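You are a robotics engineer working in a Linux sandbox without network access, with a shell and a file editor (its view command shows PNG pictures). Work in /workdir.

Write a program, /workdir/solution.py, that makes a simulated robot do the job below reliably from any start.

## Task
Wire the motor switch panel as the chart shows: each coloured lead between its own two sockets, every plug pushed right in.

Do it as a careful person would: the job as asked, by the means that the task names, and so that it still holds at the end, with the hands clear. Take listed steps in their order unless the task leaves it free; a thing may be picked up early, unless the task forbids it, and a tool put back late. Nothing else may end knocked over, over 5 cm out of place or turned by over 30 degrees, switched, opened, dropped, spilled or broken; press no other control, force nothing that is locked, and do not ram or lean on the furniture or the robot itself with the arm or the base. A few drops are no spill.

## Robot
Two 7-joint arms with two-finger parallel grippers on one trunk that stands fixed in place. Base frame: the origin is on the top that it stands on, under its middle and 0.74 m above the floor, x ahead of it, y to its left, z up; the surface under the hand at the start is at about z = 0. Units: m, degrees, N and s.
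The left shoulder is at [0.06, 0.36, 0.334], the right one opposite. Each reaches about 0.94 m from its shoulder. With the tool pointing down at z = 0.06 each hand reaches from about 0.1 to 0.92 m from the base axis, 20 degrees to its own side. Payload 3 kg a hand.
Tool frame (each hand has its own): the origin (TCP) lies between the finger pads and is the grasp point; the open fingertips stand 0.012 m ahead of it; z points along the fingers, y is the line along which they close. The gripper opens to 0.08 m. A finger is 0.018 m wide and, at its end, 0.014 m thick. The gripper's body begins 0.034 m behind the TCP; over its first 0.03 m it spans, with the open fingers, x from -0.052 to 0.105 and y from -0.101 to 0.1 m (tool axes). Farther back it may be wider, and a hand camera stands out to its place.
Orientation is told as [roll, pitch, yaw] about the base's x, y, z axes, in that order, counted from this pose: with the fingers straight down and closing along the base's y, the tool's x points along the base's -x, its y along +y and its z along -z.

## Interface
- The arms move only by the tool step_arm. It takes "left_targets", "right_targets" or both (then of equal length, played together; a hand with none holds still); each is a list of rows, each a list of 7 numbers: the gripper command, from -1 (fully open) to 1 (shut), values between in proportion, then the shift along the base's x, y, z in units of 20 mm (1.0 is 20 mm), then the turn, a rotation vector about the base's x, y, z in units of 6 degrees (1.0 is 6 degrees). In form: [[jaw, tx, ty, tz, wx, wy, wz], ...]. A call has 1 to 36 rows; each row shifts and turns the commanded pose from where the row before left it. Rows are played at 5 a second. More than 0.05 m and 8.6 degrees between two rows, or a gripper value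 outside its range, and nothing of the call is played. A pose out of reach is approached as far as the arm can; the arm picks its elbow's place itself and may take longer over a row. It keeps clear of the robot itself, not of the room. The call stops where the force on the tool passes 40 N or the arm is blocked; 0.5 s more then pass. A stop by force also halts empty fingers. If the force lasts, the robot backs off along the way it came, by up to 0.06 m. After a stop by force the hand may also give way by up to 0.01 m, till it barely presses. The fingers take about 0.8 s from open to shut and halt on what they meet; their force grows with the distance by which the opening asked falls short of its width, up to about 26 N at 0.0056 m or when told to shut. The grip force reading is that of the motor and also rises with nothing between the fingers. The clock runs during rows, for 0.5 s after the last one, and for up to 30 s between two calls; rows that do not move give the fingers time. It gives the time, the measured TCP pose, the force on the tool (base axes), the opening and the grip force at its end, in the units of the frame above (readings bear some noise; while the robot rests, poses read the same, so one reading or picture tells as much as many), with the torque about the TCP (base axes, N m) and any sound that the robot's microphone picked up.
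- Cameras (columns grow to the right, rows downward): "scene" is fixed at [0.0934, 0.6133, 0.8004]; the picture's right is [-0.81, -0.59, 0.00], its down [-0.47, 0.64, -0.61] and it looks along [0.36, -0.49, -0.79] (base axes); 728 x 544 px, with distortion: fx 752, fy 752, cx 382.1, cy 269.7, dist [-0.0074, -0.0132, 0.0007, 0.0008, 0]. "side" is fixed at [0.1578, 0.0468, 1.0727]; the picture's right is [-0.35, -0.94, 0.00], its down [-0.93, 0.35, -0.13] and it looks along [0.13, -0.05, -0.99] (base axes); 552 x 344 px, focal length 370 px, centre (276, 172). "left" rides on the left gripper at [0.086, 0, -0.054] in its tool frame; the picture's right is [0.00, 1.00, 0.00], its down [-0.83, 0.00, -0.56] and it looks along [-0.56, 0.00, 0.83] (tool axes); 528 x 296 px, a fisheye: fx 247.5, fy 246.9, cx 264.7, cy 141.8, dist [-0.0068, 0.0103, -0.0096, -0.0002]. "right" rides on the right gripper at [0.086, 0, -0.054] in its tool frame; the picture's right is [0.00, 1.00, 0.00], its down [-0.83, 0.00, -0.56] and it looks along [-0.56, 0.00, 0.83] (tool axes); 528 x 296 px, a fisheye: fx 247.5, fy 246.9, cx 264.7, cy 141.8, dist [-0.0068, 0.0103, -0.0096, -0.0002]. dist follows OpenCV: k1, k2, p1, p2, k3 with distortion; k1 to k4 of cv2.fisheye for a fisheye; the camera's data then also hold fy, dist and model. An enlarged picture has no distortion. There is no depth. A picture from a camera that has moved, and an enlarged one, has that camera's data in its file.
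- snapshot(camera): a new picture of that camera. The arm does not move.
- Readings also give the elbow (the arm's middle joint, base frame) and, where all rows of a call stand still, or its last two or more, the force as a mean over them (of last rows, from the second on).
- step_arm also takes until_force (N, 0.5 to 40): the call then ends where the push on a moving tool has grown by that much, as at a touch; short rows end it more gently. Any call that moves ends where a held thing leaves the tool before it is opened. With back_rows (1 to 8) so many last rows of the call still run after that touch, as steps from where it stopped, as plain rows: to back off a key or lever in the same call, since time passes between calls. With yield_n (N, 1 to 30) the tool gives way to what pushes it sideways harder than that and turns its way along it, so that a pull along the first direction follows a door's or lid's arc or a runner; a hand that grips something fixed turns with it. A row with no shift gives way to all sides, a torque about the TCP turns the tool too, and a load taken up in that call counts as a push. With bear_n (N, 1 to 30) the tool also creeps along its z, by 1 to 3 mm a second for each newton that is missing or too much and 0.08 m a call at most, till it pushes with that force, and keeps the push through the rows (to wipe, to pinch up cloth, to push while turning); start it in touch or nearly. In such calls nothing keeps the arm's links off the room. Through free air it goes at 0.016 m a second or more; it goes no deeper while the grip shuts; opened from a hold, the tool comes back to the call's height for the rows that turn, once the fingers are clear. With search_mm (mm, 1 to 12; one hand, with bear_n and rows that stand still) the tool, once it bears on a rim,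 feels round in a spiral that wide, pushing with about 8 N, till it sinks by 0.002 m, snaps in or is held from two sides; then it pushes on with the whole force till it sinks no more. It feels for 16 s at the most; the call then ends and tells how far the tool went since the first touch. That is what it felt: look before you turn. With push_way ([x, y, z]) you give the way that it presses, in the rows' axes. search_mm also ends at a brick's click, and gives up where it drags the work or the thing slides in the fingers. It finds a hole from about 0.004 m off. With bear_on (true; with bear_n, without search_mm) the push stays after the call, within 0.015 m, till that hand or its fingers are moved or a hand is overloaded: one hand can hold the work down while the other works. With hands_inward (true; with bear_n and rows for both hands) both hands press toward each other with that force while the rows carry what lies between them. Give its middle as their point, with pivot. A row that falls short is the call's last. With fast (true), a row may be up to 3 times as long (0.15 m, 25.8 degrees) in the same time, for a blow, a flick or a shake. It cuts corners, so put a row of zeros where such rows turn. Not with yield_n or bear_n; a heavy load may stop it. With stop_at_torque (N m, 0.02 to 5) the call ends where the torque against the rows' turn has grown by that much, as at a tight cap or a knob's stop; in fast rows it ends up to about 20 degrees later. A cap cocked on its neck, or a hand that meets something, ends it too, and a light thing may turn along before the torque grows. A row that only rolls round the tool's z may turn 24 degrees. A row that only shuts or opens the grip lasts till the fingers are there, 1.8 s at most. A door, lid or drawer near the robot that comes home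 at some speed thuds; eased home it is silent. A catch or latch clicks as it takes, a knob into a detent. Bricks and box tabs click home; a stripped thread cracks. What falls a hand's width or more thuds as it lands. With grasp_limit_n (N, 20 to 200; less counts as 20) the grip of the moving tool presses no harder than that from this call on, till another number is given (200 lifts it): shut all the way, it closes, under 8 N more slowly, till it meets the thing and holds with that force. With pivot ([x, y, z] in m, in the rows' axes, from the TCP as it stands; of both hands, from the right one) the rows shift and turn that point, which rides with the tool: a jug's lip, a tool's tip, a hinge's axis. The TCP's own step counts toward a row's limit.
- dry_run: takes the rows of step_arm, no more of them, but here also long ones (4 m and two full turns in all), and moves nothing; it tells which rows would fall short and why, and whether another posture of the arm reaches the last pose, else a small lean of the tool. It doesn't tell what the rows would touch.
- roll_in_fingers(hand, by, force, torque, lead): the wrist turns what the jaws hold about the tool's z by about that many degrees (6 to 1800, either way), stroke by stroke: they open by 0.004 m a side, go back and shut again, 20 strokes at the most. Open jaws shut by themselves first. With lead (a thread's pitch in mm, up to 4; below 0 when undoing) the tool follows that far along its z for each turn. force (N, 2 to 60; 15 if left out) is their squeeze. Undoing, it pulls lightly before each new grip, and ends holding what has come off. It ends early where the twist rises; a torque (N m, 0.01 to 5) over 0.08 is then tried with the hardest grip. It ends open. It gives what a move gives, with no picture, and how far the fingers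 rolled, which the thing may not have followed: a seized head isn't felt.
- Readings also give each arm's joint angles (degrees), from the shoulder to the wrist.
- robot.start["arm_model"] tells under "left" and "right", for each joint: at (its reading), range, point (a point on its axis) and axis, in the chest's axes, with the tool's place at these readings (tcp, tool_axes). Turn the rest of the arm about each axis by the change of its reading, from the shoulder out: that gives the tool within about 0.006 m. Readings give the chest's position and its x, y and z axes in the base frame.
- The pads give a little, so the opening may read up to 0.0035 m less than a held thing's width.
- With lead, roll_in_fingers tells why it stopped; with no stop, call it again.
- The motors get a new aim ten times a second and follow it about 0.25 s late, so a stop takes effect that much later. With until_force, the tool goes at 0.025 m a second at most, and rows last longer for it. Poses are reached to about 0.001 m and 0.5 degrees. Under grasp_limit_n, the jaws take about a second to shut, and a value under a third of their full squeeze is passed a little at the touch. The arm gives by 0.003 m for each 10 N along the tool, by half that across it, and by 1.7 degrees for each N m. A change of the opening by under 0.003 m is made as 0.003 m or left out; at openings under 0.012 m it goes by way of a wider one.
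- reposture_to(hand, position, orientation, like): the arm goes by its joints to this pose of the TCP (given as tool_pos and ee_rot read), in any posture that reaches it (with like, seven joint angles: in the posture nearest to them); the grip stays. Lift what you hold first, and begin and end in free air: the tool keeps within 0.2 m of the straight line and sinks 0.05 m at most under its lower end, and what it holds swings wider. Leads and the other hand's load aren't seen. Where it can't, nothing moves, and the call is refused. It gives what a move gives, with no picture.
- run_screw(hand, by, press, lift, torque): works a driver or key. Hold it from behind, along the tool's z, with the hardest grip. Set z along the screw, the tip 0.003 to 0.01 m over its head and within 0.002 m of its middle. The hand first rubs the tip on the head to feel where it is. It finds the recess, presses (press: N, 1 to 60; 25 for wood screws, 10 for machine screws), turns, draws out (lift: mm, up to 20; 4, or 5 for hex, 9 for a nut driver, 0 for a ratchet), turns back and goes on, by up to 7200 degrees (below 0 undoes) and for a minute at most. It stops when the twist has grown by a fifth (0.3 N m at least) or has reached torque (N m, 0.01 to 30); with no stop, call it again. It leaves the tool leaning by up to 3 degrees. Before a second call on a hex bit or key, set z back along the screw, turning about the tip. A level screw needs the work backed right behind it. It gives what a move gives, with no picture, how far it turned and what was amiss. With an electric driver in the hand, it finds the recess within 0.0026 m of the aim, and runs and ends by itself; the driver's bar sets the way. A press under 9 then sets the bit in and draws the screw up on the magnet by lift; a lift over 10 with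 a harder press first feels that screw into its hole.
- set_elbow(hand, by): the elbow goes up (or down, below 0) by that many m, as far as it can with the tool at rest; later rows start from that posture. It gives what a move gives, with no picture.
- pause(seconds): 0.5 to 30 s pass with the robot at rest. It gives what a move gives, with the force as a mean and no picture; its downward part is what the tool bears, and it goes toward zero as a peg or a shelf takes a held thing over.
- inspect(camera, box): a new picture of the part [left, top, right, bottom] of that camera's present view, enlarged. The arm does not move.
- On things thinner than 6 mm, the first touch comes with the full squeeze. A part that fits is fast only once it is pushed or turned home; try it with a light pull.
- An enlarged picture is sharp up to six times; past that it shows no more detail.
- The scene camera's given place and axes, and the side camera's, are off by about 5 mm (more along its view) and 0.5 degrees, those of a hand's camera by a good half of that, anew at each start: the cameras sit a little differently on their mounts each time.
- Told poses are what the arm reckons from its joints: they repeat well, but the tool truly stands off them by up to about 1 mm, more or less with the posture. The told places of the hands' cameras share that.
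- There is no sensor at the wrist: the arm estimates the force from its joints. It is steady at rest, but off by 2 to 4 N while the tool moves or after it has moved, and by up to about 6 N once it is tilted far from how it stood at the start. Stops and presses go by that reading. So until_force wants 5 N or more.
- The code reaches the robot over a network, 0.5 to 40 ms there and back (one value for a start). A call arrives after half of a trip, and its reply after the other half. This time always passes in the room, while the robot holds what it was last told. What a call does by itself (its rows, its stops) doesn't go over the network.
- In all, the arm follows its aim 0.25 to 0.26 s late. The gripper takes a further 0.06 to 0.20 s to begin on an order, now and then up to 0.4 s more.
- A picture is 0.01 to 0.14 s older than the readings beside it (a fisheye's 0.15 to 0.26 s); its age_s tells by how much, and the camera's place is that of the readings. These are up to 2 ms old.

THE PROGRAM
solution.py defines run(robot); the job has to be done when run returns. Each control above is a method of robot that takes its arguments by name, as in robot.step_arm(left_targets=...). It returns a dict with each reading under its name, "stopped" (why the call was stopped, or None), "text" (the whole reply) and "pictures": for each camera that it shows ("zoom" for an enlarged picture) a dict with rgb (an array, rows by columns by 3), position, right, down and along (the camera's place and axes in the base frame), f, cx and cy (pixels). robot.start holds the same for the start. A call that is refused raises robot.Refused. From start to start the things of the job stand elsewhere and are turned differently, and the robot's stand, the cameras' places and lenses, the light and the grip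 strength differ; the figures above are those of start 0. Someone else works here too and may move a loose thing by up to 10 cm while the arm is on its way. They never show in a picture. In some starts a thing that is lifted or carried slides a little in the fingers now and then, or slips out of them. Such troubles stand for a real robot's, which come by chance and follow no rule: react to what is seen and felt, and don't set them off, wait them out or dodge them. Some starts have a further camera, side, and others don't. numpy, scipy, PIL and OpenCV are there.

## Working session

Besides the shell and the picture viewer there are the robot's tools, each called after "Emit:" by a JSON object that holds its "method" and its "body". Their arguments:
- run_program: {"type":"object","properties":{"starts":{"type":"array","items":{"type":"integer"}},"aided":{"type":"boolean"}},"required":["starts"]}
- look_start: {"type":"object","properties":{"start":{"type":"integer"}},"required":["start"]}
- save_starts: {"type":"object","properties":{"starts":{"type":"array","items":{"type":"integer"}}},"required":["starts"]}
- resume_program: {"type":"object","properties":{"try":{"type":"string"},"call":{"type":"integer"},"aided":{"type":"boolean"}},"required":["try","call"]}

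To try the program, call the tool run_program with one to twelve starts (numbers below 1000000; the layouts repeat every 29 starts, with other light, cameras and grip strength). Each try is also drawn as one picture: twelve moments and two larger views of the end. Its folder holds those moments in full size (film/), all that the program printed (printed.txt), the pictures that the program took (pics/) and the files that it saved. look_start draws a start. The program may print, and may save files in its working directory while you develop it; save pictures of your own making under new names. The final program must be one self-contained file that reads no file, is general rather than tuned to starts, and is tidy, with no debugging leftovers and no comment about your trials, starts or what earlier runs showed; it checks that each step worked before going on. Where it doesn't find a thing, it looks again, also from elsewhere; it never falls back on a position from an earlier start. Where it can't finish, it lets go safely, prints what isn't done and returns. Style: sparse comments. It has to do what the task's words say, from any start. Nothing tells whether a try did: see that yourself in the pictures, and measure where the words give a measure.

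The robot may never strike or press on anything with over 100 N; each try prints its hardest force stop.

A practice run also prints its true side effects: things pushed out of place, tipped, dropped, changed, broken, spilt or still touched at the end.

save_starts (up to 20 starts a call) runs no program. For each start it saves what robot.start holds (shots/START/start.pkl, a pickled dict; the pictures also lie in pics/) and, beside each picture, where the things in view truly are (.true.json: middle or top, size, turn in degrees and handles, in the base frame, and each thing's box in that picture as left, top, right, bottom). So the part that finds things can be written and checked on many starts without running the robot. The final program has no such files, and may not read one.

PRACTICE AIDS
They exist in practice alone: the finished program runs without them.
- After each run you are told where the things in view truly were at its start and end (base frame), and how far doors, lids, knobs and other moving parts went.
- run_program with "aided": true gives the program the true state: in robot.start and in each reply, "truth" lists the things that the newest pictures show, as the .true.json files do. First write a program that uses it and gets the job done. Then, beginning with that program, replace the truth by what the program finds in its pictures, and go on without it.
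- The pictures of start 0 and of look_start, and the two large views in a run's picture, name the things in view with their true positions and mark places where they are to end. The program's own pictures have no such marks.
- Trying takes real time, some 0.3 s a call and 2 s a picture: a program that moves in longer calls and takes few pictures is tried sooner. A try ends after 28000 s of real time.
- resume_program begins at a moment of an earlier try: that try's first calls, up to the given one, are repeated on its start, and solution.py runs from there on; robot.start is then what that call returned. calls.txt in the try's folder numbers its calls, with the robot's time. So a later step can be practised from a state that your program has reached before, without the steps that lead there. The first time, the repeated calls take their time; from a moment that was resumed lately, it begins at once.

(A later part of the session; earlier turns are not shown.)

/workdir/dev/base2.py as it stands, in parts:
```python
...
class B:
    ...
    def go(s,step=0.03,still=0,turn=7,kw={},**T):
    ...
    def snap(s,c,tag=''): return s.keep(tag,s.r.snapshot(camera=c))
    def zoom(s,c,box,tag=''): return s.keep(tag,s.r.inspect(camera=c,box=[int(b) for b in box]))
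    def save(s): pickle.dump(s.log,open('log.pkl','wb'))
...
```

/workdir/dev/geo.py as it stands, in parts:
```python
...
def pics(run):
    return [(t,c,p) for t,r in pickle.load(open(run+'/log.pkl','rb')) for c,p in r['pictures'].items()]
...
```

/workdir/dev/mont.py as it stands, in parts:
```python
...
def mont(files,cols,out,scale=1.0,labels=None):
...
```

View /workdir/tmp/a.png

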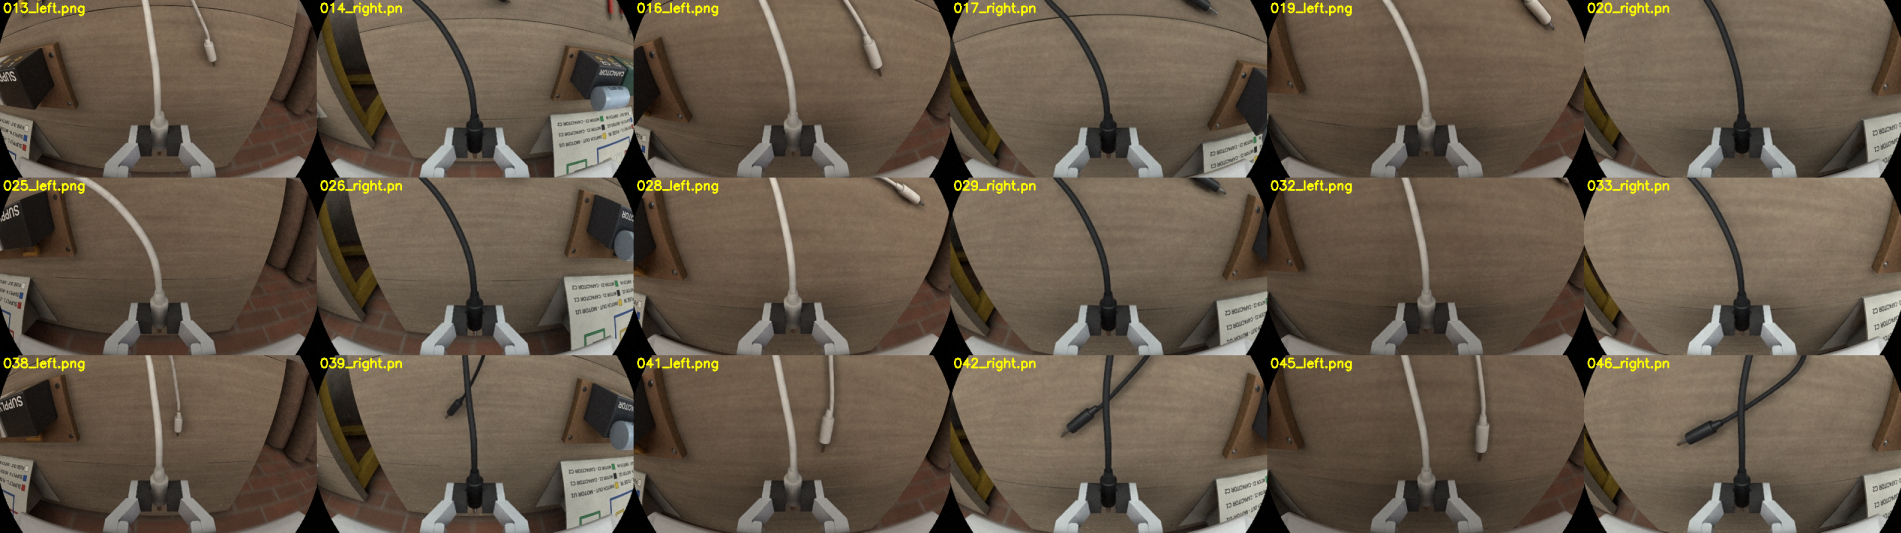

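```bash
cd /workdir; cat > dev/e7.py <<'E'
def run(robot):
    b=B(robot)
    b.go(left=([0.37,0.24,0.27],[0,14,0]),right=([0.37,-0.24,0.27],[0,14,0]),still=2,step=0.04)
    for h in('left','right'): b.snap(h,'survey')
    b.go(left=([0.36,0.19,0.14],[0,-8,0]),right=([0.36,-0.21,0.14],[0,-8,0]),still=2,step=0.04)
    for h in('left','right'): b.snap(h,'panel')
    b.jaw={'left':0.4,'right':0.4}
    b.go(left=([0.33,0.23,0.10],[0,0,0]),right=([0.34,-0.2,0.10],[0,0,0]),still=4,step=0.04)
    for h in('left','right'): b.snap(h,'near'); b.zoom(h,[204,176,324,296],'fingers')
    b.go(left=([0.36,0.3,0.27],[0,0,0]),right=([0.42,-0.1,0.27],[0,-30,0]),still=2,step=0.04)
    b.snap('right','chart'); b.snap('left','survey0')
    b.save()
E
cat dev/base2.py dev/e7.py > solution.py
```

```text
(no output)
```

Emit:
{"method": "run_program", "body": {"starts": [0,4,5,7,8,16,19,24,25,26,27,28], "aided": true}}

```text
start 0: the program ran to its end; ended at 8 s after 14 calls; force stops 0; side effects: none; picture: runs/009_start0/film.png
truly, at the start (base frame, m): yellow link lead middle [0.267, 0.234, 0.003]; yellow plug middle [0.35, 0.254, 0.006], turned -92.0 degrees; yellow plug middle [0.348, 0.208, 0.006], turned -92.0 degrees; green link lead middle [0.247, 0.145, 0.003]; green plug middle [0.332, 0.151, 0.006], turned -102.0 degrees; green plug middle [0.323, 0.106, 0.006], turned -101.0 degrees; blue link lead middle [0.26, -0.023, 0.003]; blue plug middle [0.379, 0.068, 0.006], turned -99.0 degrees; blue plug middle [0.345, -0.145, 0.006], turned -99.0 degrees; red link lead middle [0.246, -0.251, 0.003]; red plug middle [0.32, -0.208, 0.006], turned -75.0 degrees; red plug middle [0.332, -0.252, 0.006], turned -75.0 degrees; black link lead middle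 [0.299, -0.327, 0.003]; black plug middle [0.385, -0.325, 0.006], turned -103.0 degrees; black plug middle [0.374, -0.369, 0.006], turned -103.0 degrees; white link lead middle [0.304, 0.38, 0.003]
truly, at the end (base frame, m): yellow link lead middle [0.267, 0.234, 0.003]; yellow plug middle [0.35, 0.254, 0.006], turned -92.0 degrees; yellow plug middle [0.348, 0.208, 0.006], turned -92.0 degrees; green link lead middle [0.247, 0.145, 0.003]; green plug middle [0.332, 0.151, 0.006], turned -102.0 degrees; green plug middle [0.323, 0.106, 0.006], turned -101.0 degrees; blue link lead middle [0.26, -0.023, 0.003]; blue plug middle [0.379, 0.068, 0.006], turned -99.0 degrees; blue plug middle [0.345, -0.145, 0.006], turned -99.0 degrees; red link lead middle [0.246, -0.251, 0.003]; red plug middle [0.32, -0.208, 0.006], turned -75.0 degrees; red plug middle [0.332, -0.252, 0.006], turned -75.0 degrees; black link lead middle [0.299, -0.327, 0.003]; black plug middle [0.385, -0.325, 0.006], turned -103.0 degrees; black plug middle [0.374, -0.369, 0.006], turned -103.0 degrees; white link lead middle [0.304, 0.38, 0.003]

start 4: the program ran to its end; ended at 8 s after 14 calls; force stops 0; side effects: none; picture: runs/009_start4/film.png
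truly, at the start (base frame, m): yellow link lead middle [0.214, 0.219, 0.003]; yellow plug middle [0.299, 0.223, 0.006], turned -102.0 degrees; yellow plug middle [0.29, 0.178, 0.006], turned -102.0 degrees; green link lead middle [0.292, 0.142, 0.003]; green plug middle [0.368, 0.181, 0.006], turned -78.0 degrees; green plug middle [0.377, 0.136, 0.006], turned -78.0 degrees; blue link lead middle [0.255, -0.051, 0.003]; blue plug middle [0.344, 0.068, 0.006], turned -84.0 degrees; blue plug middle [0.369, -0.146, 0.006], turned -84.0 degrees; red link lead middle [0.198, -0.109, 0.004]; red plug middle [0.279, -0.08, 0.006], turned -86.0 degrees; red plug middle [0.281, -0.126, 0.006], turned -85.0 degrees; black link lead middle [0.282, -0.241, 0.003]; black plug middle [0.367, -0.236, 0.006], turned -102.0 degrees; black plug middle [0.358, -0.281, 0.006], turned -101.0 degrees; white link lead middle [0.249, 0.319, 0.003]
truly, at the end (base frame, m): yellow link lead middle [0.214, 0.219, 0.003]; yellow plug middle [0.299, 0.223, 0.006], turned -102.0 degrees; yellow plug middle [0.29, 0.178, 0.006], turned -102.0 degrees; green link lead middle [0.292, 0.142, 0.003]; green plug middle [0.368, 0.181, 0.006], turned -78.0 degrees; green plug middle [0.377, 0.136, 0.006], turned -78.0 degrees; blue link lead middle [0.255, -0.051, 0.003]; blue plug middle [0.344, 0.068, 0.006], turned -84.0 degrees; blue plug middle [0.369, -0.146, 0.006], turned -84.0 degrees; red link lead middle [0.198, -0.109, 0.004]; red plug middle [0.279, -0.08, 0.006], turned -86.0 degrees; red plug middle [0.281, -0.126, 0.006], turned -85.0 degrees; black link lead middle [0.282, -0.241, 0.003]; black plug middle [0.367, -0.236, 0.006], turned -102.0 degrees; black plug middle [0.358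, -0.281, 0.006], turned -101.0 degrees; white link lead middle [0.249, 0.319, 0.003]

start 5: the program ran to its end; ended at 8 s after 14 calls; force stops 0; side effects: none; picture: runs/009_start5/film.png
truly, at the start (base frame, m): yellow link lead middle [0.222, 0.203, 0.003]; yellow plug middle [0.304, 0.227, 0.006], turned -89.0 degrees; yellow plug middle [0.305, 0.181, 0.006], turned -89.0 degrees; green link lead middle [0.202, 0.053, 0.003]; green plug middle [0.283, 0.08, 0.006], turned -86.0 degrees; green plug middle [0.286, 0.034, 0.006], turned -86.0 degrees; blue link lead middle [0.272, -0.044, 0.003]; blue plug middle [0.386, 0.051, 0.006], turned -97.0 degrees; blue plug middle [0.361, -0.163, 0.006], turned -97.0 degrees; red link lead middle [0.249, -0.244, 0.003]; red plug middle [0.326, -0.207, 0.006], turned -81.0 degrees; red plug middle [0.334, -0.253, 0.006], turned -81.0 degrees; black link lead middle [0.265, -0.343, 0.003]; black plug middle [0.343, -0.309, 0.006], turned -82.0 degrees; black plug middle [0.35, -0.355, 0.006], turned -82.0 degrees; white link lead middle [0.245, 0.341, 0.003]
truly, at the end (base frame, m): yellow link lead middle [0.222, 0.203, 0.003]; yellow plug middle [0.304, 0.227, 0.006], turned -89.0 degrees; yellow plug middle [0.305, 0.181, 0.006], turned -89.0 degrees; green link lead middle [0.202, 0.053, 0.003]; green plug middle [0.283, 0.08, 0.006], turned -86.0 degrees; green plug middle [0.286, 0.034, 0.006], turned -86.0 degrees; blue link lead middle [0.272, -0.044, 0.003]; blue plug middle [0.386, 0.051, 0.006], turned -97.0 degrees; blue plug middle [0.361, -0.163, 0.006], turned -97.0 degrees; red link lead middle [0.249, -0.244, 0.003]; red plug middle [0.326, -0.207, 0.006],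 turned -81.0 degrees; red plug middle [0.334, -0.253, 0.006], turned -81.0 degrees; black link lead middle [0.265, -0.343, 0.003]; black plug middle [0.343, -0.309, 0.006], turned -82.0 degrees; black plug middle [0.35, -0.355, 0.006], turned -82.0 degrees; white link lead middle [0.245, 0.341, 0.003]

start 7: the program ran to its end; ended at 8 s after 14 calls; force stops 0; side effects: none; picture: runs/009_start7/film.png
truly, at the start (base frame, m): yellow link lead middle [0.27, 0.311, 0.003]; yellow plug middle [0.353, 0.335, 0.006], turned -89.0 degrees; yellow plug middle [0.354, 0.289, 0.006], turned -89.0 degrees; green link lead middle [0.288, 0.239, 0.003]; green plug middle [0.373, 0.241, 0.006], turned -104.0 degrees; green plug middle [0.362, 0.196, 0.006], turned -104.0 degrees; blue link lead middle [0.212, 0.048, 0.004]; blue plug middle [0.325, 0.144, 0.006], turned -95.0 degrees; blue plug middle [0.304, -0.07, 0.006], turned -98.0 degrees; red link lead middle [0.237, -0.043, 0.003]; red plug middle [0.29, 0.025, 0.006], turned -53.0 degrees; red plug middle [0.316, -0.013, 0.006], turned -54.0 degrees; black link lead middle [0.28, -0.2, 0.003]; black plug middle [0.365, -0.204, 0.006], turned -108.0 degrees; black plug middle [0.351, -0.248, 0.006], turned -108.0 degrees; white link lead middle [0.393, 0.477, 0.003]
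truly, at the end (base frame, m): yellow link lead middle [0.27, 0.311, 0.003]; yellow plug middle [0.353, 0.335, 0.006], turned -89.0 degrees; yellow plug middle [0.354, 0.289, 0.006], turned -89.0 degrees; green link lead middle [0.288, 0.239, 0.003]; green plug middle [0.373, 0.241, 0.006], turned -104.0 degrees; green plug middle [0.362, 0.196, 0.006], turned -104.0 degrees; blue link lead middle [0.212, 0.048, 0.004]; blue plug middle [0.325, 0.144, 0.006], turned -95.0 degrees; blue plug middle [0.304, -0.07, 0.006], turned -98.0 degrees; red link lead middle [0.237, -0.043, 0.003]; red plug middle [0.29, 0.025, 0.006], turned -53.0 degrees; red plug middle [0.316, -0.013, 0.006], turned -54.0 degrees; black link lead middle [0.28, -0.2, 0.003]; black plug middle [0.365, -0.204, 0.006], turned -108.0 degrees; black plug middle [0.351, -0.248, 0.006], turned -108.0 degrees; white link lead middle [0.393, 0.477, 0.003]

start 8: the program ran to its end; ended at 8 s after 14 calls; force stops 0; side effects: none; picture: runs/009_start8/film.png
truly, at the start (base frame, m): yellow link lead middle [0.203, 0.155, 0.003]; yellow plug middle [0.284, 0.181, 0.006], turned -87.0 degrees; yellow plug middle [0.286, 0.138, 0.006], turned -85.0 degrees; green link lead middle [0.288, 0.104, 0.003]; green plug middle [0.365, 0.141, 0.006], turned -79.0 degrees; green plug middle [0.373, 0.096, 0.006], turned -80.0 degrees; blue link lead middle [0.227, -0.053, 0.003]; blue plug middle [0.303, 0.075, 0.006], turned -77.0 degrees; blue plug middle [0.351, -0.134, 0.006], turned -77.0 degrees; red link lead middle [0.284, -0.24, 0.005]; red plug middle [0.356, -0.191, 0.006], turned -68.0 degrees; red plug middle [0.366, -0.23, 0.006], turned -68.0 degrees; black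 link lead middle [0.29, -0.296, 0.004]; black plug middle [0.368, -0.329, 0.006], turned -125.0 degrees; black plug middle [0.348, -0.356, 0.006], turned -120.0 degrees; white link lead middle [0.347, 0.326, 0.003]
truly, at the end (base frame, m): yellow link lead middle [0.203, 0.155, 0.003]; yellow plug middle [0.284, 0.181, 0.006], turned -87.0 degrees; yellow plug middle [0.286, 0.138, 0.006], turned -85.0 degrees; green link lead middle [0.288, 0.104, 0.003]; green plug middle [0.365, 0.141, 0.006], turned -79.0 degrees; green plug middle [0.373, 0.096, 0.006], turned -80.0 degrees; blue link lead middle [0.227, -0.053, 0.003]; blue plug middle [0.303, 0.075, 0.006], turned -77.0 degrees; blue plug middle [0.351, -0.134, 0.006], turned -77.0 degrees; red link lead middle [0.284, -0.24, 0.005]; red plug middle [0.356, -0.191, 0.006], turned -68.0 degrees; red plug middle [0.366, -0.23, 0.006], turned -68.0 degrees; black link lead middle [0.29, -0.296, 0.004]; black plug middle [0.368, -0.329, 0.006], turned -125.0 degrees; black plug middle [0.348, -0.356, 0.006], turned -120.0 degrees; white link lead middle [0.347, 0.326, 0.003]

start 16: the program ran to its end; ended at 8 s after 14 calls; force stops 0; side effects: none; picture: runs/009_start16/film.png
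truly, at the start (base frame, m): yellow link lead middle [0.249, 0.244, 0.003]; yellow plug middle [0.334, 0.248, 0.006], turned -102.0 degrees; yellow plug middle [0.325, 0.204, 0.006], turned -102.0 degrees; green link lead middle [0.249, 0.019, 0.006]; green plug middle [0.335, 0.007, 0.006], turned -110.0 degrees; green plug middle [0.318, -0.025, 0.006], turned -105.0 degrees; blue link lead middle [0.27, -0.051, 0.003]; blue plug middle [0.366, 0.063, 0.006], turned -86.0 degrees; blue plug middle [0.379, -0.152, 0.006], turned -86.0 degrees; red link lead middle [0.287, -0.251, 0.003]; red plug middle [0.361, -0.209, 0.006], turned -76.0 degrees; red plug middle [0.372, -0.253, 0.006], turned -76.0 degrees; black link lead middle [0.224, -0.34, 0.003]; black plug middle [0.304, -0.308, 0.006], turned -83.0 degrees; black plug middle [0.309, -0.353, 0.006], turned -83.0 degrees; white link lead middle [0.375, 0.331, 0.003]
truly, at the end (base frame, m): yellow link lead middle [0.249, 0.244, 0.003]; yellow plug middle [0.334, 0.248, 0.006], turned -102.0 degrees; yellow plug middle [0.325, 0.204, 0.006], turned -102.0 degrees; green link lead middle [0.249, 0.019, 0.006]; green plug middle [0.335, 0.007, 0.006], turned -110.0 degrees; green plug middle [0.318, -0.025, 0.006], turned -105.0 degrees; blue link lead middle [0.27, -0.051, 0.003]; blue plug middle [0.366, 0.063, 0.006], turned -86.0 degrees; blue plug middle [0.379, -0.152, 0.006], turned -86.0 degrees; red link lead middle [0.287, -0.251, 0.003]; red plug middle [0.361, -0.209, 0.006], turned -76.0 degrees; red plug middle [0.372, -0.253, 0.006], turned -76.0 degrees; black link lead middle [0.224, -0.34, 0.003]; black plug middle [0.304, -0.308, 0.006], turned -83.0 degrees; black plug middle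 [0.309, -0.353, 0.006], turned -83.0 degrees; white link lead middle [0.375, 0.331, 0.003]

start 19: the program ran to its end; ended at 8 s after 14 calls; force stops 0; side effects: none; picture: runs/009_start19/film.png
truly, at the start (base frame, m): yellow link lead middle [0.242, 0.23, 0.003]; yellow plug middle [0.327, 0.243, 0.006], turned -97.0 degrees; yellow plug middle [0.321, 0.198, 0.006], turned -97.0 degrees; green link lead middle [0.23, 0.105, 0.003]; green plug middle [0.304, 0.149, 0.006], turned -74.0 degrees; green plug middle [0.316, 0.105, 0.006], turned -74.0 degrees; blue link lead middle [0.234, -0.009, 0.003]; blue plug middle [0.376, 0.035, 0.006], turned -119.0 degrees; blue plug middle [0.271, -0.152, 0.006], turned -119.0 degrees; red link lead middle [0.308, -0.166, 0.003]; red plug middle [0.38, -0.115, 0.006], turned -85.0 degrees; red plug middle [0.384, -0.161, 0.006], turned -85.0 degrees; black link lead middle [0.269, -0.367, 0.003]; black plug middle [0.343, -0.323, 0.006], turned -75.0 degrees; black plug middle [0.355, -0.367, 0.006], turned -75.0 degrees; white link lead middle [0.387, 0.422, 0.003]
truly, at the end (base frame, m): yellow link lead middle [0.242, 0.23, 0.003]; yellow plug middle [0.327, 0.243, 0.006], turned -97.0 degrees; yellow plug middle [0.321, 0.198, 0.006], turned -97.0 degrees; green link lead middle [0.23, 0.105, 0.003]; green plug middle [0.304, 0.149, 0.006], turned -74.0 degrees; green plug middle [0.316, 0.105, 0.006], turned -74.0 degrees; blue link lead middle [0.234, -0.009, 0.003]; blue plug middle [0.376, 0.035, 0.006], turned -119.0 degrees; blue plug middle [0.271, -0.152, 0.006], turned -119.0 degrees; red link lead middle [0.308, -0.166, 0.003]; red plug middle [0.38, -0.115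, 0.006], turned -85.0 degrees; red plug middle [0.384, -0.161, 0.006], turned -85.0 degrees; black link lead middle [0.269, -0.367, 0.003]; black plug middle [0.343, -0.323, 0.006], turned -75.0 degrees; black plug middle [0.355, -0.367, 0.006], turned -75.0 degrees; white link lead middle [0.387, 0.422, 0.003]

start 24: the program ran to its end; ended at 8 s after 14 calls; force stops 0; side effects: none; picture: runs/009_start24/film.png
truly, at the start (base frame, m): yellow link lead middle [0.215, 0.132, 0.003]; yellow plug middle [0.3, 0.121, 0.006], turned -113.0 degrees; yellow plug middle [0.282, 0.079, 0.006], turned -113.0 degrees; green link lead middle [0.303, 0.062, 0.003]; green plug middle [0.382, 0.102, 0.006], turned -99.0 degrees; green plug middle [0.375, 0.057, 0.006], turned -99.0 degrees; blue link lead middle [0.24, -0.139, 0.003]; blue plug middle [0.351, -0.041, 0.006], turned -95.0 degrees; blue plug middle [0.332, -0.255, 0.006], turned -95.0 degrees; red link lead middle [0.293, -0.303, 0.003]; red plug middle [0.378, -0.299, 0.006], turned -103.0 degrees; red plug middle [0.368, -0.343, 0.006], turned -103.0 degrees; black link lead middle [0.228, -0.432, 0.003]; black plug middle [0.313, -0.418, 0.006], turned -96.0 degrees; black plug middle [0.308, -0.464, 0.006], turned -96.0 degrees; white link lead middle [0.342, 0.222, 0.003]
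truly, at the end (base frame, m): yellow link lead middle [0.215, 0.132, 0.003]; yellow plug middle [0.3, 0.121, 0.006], turned -113.0 degrees; yellow plug middle [0.282, 0.079, 0.006], turned -113.0 degrees; green link lead middle [0.303, 0.062, 0.003]; green plug middle [0.382, 0.102, 0.006], turned -99.0 degrees; green plug middle [0.375, 0.057, 0.006], turned -99.0 degrees; blue link lead middle [0.24, -0.139, 0.003]; blue plug middle [0.351, -0.041, 0.006], turned -95.0 degrees; blue plug middle [0.332, -0.255, 0.006], turned -95.0 degrees; red link lead middle [0.293, -0.303, 0.003]; red plug middle [0.378, -0.299, 0.006], turned -103.0 degrees; red plug middle [0.368, -0.343, 0.006], turned -103.0 degrees; black link lead middle [0.228, -0.432, 0.003]; black plug middle [0.313, -0.418, 0.006], turned -96.0 degrees; black plug middle [0.308, -0.464, 0.006], turned -96.0 degrees; white link lead middle [0.342, 0.222, 0.003]

start 25: the program ran to its end; ended at 8 s after 14 calls; force stops 0; side effects: none; picture: runs/009_start25/film.png
truly, at the start (base frame, m): yellow link lead middle [0.173, 0.109, 0.003]; yellow plug middle [0.258, 0.12, 0.006], turned -98.0 degrees; yellow plug middle [0.251, 0.075, 0.006], turned -98.0 degrees; green link lead middle [0.294, 0.052, 0.003]; green plug middle [0.378, 0.076, 0.006], turned -97.0 degrees; green plug middle [0.373, 0.03, 0.006], turned -97.0 degrees; blue link lead middle [0.233, -0.174, 0.003]; blue plug middle [0.317, -0.052, 0.006], turned -82.0 degrees; blue plug middle [0.351, -0.265, 0.006], turned -81.0 degrees; red link lead middle [0.196, -0.173, 0.006]; red plug middle [0.283, -0.181, 0.006], turned -110.0 degrees; red plug middle [0.262, -0.225, 0.006], turned -110.0 degrees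; black link lead middle [0.257, -0.373, 0.003]; black plug middle [0.341, -0.392, 0.006], turned -118.0 degrees; black plug middle [0.32, -0.432, 0.006], turned -118.0 degrees; white link lead middle [0.365, 0.258, 0.003]
truly, at the end (base frame, m): yellow link lead middle [0.173, 0.109, 0.003]; yellow plug middle [0.258, 0.12, 0.006], turned -98.0 degrees; yellow plug middle [0.251, 0.075, 0.006], turned -98.0 degrees; green link lead middle [0.294, 0.052, 0.003]; green plug middle [0.378, 0.076, 0.006], turned -97.0 degrees; green plug middle [0.373, 0.03, 0.006], turned -97.0 degrees; blue link lead middle [0.233, -0.174, 0.003]; blue plug middle [0.317, -0.052, 0.006], turned -82.0 degrees; blue plug middle [0.351, -0.265, 0.006], turned -81.0 degrees; red link lead middle [0.196, -0.173, 0.006]; red plug middle [0.283, -0.181, 0.006], turned -110.0 degrees; red plug middle [0.262, -0.225, 0.006], turned -110.0 degrees; black link lead middle [0.257, -0.373, 0.003]; black plug middle [0.341, -0.392, 0.006], turned -118.0 degrees; black plug middle [0.32, -0.432, 0.006], turned -118.0 degrees; white link lead middle [0.365, 0.258, 0.003]

start 26: the program ran to its end; ended at 9 s after 14 calls; force stops 0; side effects: none; picture: runs/009_start26/film.png
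truly, at the start (base frame, m): yellow link lead middle [0.24, 0.339, 0.003]; yellow plug middle [0.31, 0.388, 0.006], turned -70.0 degrees; yellow plug middle [0.326, 0.345, 0.006], turned -72.0 degrees; green link lead middle [0.217, 0.286, 0.005]; green plug middle [0.295, 0.262, 0.006], turned -120.0 degrees; green plug middle [0.29, 0.246, 0.006], turned -105.0 degrees; blue link lead middle [0.261, 0.133, 0.003]; blue plug middle [0.375, 0.249, 0.006], turned -93.0 degrees; blue plug middle [0.365, 0.034, 0.006], turned -93.0 degrees; red link lead middle [0.223, -0.033, 0.003]; red plug middle [0.296, 0.012, 0.006], turned -74.0 degrees; red plug middle [0.309, -0.032, 0.006], turned -74.0 degrees; black link lead middle [0.313, -0.247, 0.003]; black plug middle [0.383, -0.197, 0.006], turned -70.0 degrees; black plug middle [0.399, -0.241, 0.006], turned -70.0 degrees; white link lead middle [0.346, 0.532, 0.003]
truly, at the end (base frame, m): yellow link lead middle [0.24, 0.339, 0.003]; yellow plug middle [0.31, 0.388, 0.006], turned -70.0 degrees; yellow plug middle [0.326, 0.345, 0.006], turned -72.0 degrees; green link lead middle [0.217, 0.286, 0.005]; green plug middle [0.295, 0.262, 0.006], turned -120.0 degrees; green plug middle [0.29, 0.246, 0.006], turned -105.0 degrees; blue link lead middle [0.261, 0.133, 0.003]; blue plug middle [0.375, 0.249, 0.006], turned -93.0 degrees; blue plug middle [0.365, 0.034, 0.006], turned -93.0 degrees; red link lead middle [0.223, -0.033, 0.003]; red plug middle [0.296, 0.012, 0.006], turned -74.0 degrees; red plug middle [0.309, -0.032, 0.006], turned -74.0 degrees; black link lead middle [0.313, -0.247, 0.003]; black plug middle [0.383, -0.197, 0.006], turned -70.0 degrees; black plug middle [0.399, -0.241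, 0.006], turned -70.0 degrees; white link lead middle [0.346, 0.532, 0.003]

start 27: the program ran to its end; ended at 8 s after 14 calls; force stops 0; side effects: none; picture: runs/009_start27/film.png
truly, at the start (base frame, m): yellow link lead middle [0.221, 0.317, 0.003]; yellow plug middle [0.304, 0.337, 0.006], turned -92.0 degrees; yellow plug middle [0.303, 0.291, 0.006], turned -92.0 degrees; green link lead middle [0.225, 0.214, 0.003]; green plug middle [0.304, 0.249, 0.006], turned -78.0 degrees; green plug middle [0.305, 0.22, 0.006], turned -71.0 degrees; blue link lead middle [0.201, 0.055, 0.003]; blue plug middle [0.315, 0.142, 0.006], turned -101.0 degrees; blue plug middle [0.29, -0.06, 0.006], turned -96.0 degrees; red link lead middle [0.233, -0.155, 0.003]; red plug middle [0.302, -0.105, 0.006], turned -70.0 degrees; red plug middle [0.318, -0.148, 0.006], turned -70.0 degrees; black link lead middle [0.248, -0.233, 0.003]; black plug middle [0.331, -0.214, 0.006], turned -93.0 degrees; black plug middle [0.329, -0.26, 0.006], turned -93.0 degrees; white link lead middle [0.332, 0.486, 0.003]
truly, at the end (base frame, m): yellow link lead middle [0.221, 0.317, 0.003]; yellow plug middle [0.304, 0.337, 0.006], turned -92.0 degrees; yellow plug middle [0.303, 0.291, 0.006], turned -92.0 degrees; green link lead middle [0.225, 0.214, 0.003]; green plug middle [0.304, 0.249, 0.006], turned -78.0 degrees; green plug middle [0.305, 0.22, 0.006], turned -71.0 degrees; blue link lead middle [0.201, 0.055, 0.003]; blue plug middle [0.315, 0.142, 0.006], turned -101.0 degrees; blue plug middle [0.29, -0.06, 0.006], turned -96.0 degrees; red link lead middle [0.233, -0.155, 0.003]; red plug middle [0.302, -0.105, 0.006], turned -70.0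 degrees; red plug middle [0.318, -0.148, 0.006], turned -70.0 degrees; black link lead middle [0.248, -0.233, 0.003]; black plug middle [0.331, -0.214, 0.006], turned -93.0 degrees; black plug middle [0.329, -0.26, 0.006], turned -93.0 degrees; white link lead middle [0.332, 0.486, 0.003]

start 28: the program ran to its end; ended at 8 s after 14 calls; force stops 0; side effects: none; picture: runs/009_start28/film.png
truly, at the start (base frame, m): yellow link lead middle [0.279, 0.287, 0.003]; yellow plug middle [0.367, 0.294, 0.006], turned -106.0 degrees; yellow plug middle [0.354, 0.25, 0.006], turned -106.0 degrees; green link lead middle [0.276, 0.182, 0.003]; green plug middle [0.359, 0.201, 0.006], turned -93.0 degrees; green plug middle [0.357, 0.155, 0.006], turned -93.0 degrees; blue link lead middle [0.252, 0.016, 0.003]; blue plug middle [0.351, 0.126, 0.006], turned -88.0 degrees; blue plug middle [0.357, -0.089, 0.006], turned -88.0 degrees; red link lead middle [0.224, -0.176, 0.003]; red plug middle [0.302, -0.141, 0.006], turned -82.0 degrees; red plug middle [0.308, -0.187, 0.006], turned -82.0 degrees; black link lead middle [0.295, -0.285, 0.003]; black plug middle [0.379, -0.269, 0.006], turned -94.0 degrees; black plug middle [0.376, -0.315, 0.006], turned -94.0 degrees; white link lead middle [0.211, 0.347, 0.003]
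truly, at the end (base frame, m): yellow link lead middle [0.279, 0.287, 0.003]; yellow plug middle [0.367, 0.294, 0.006], turned -106.0 degrees; yellow plug middle [0.354, 0.25, 0.006], turned -106.0 degrees; green link lead middle [0.276, 0.182, 0.003]; green plug middle [0.359, 0.201, 0.006], turned -93.0 degrees; green plug middle [0.357, 0.155, 0.006], turned -93.0 degrees; blue link lead middle [0.252, 0.016, 0.003]; blue plug middle [0.351, 0.126, 0.006], turned -88.0 degrees; blue plug middle [0.357, -0.089, 0.006], turned -88.0 degrees; red link lead middle [0.224, -0.176, 0.003]; red plug middle [0.302, -0.141, 0.006], turned -82.0 degrees; red plug middle [0.308, -0.187, 0.006], turned -82.0 degrees; black link lead middle [0.295, -0.285, 0.003]; black plug middle [0.379, -0.269, 0.006], turned -94.0 degrees; black plug middle [0.376, -0.315, 0.006], turned -94.0 degrees; white link lead middle [0.211, 0.347, 0.003]
```

```bash
cd /workdir; ls runs; cat runs/*start26/printed.txt
```

```text
003_start0
004_start0
005_start0
006_start0
007_start0
008_start0
009_start0
009_start16
009_start19
009_start24
009_start25
009_start26
009_start27
009_start28
009_start4
009_start5
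009_start7
009_start8
```

```bash
cd /workdir
python3 - <<'E'
import sys; sys.path.insert(0,'dev')
from geo import *; from mont import mont
ims=[]
for s in (4,8,26,28):
    P=pics(f'runs/009_start{s}')
    ims+=[P[i][2]['rgb'][...,::-1] for i in (0,1,3,8)]
mont(ims,4,'tmp/a.png',0.95)
ims=[]
for s in (0,4,5,7,8,16,19,24,25,26,27,28):
    P=pics(f'runs/009_start{s}')
    ims+=[P[i][2]['rgb'][100:,:,::-1] for i in (5,7)]
mont(ims,6,'tmp/b.png',0.55)
E
```

```text
(no output)
```

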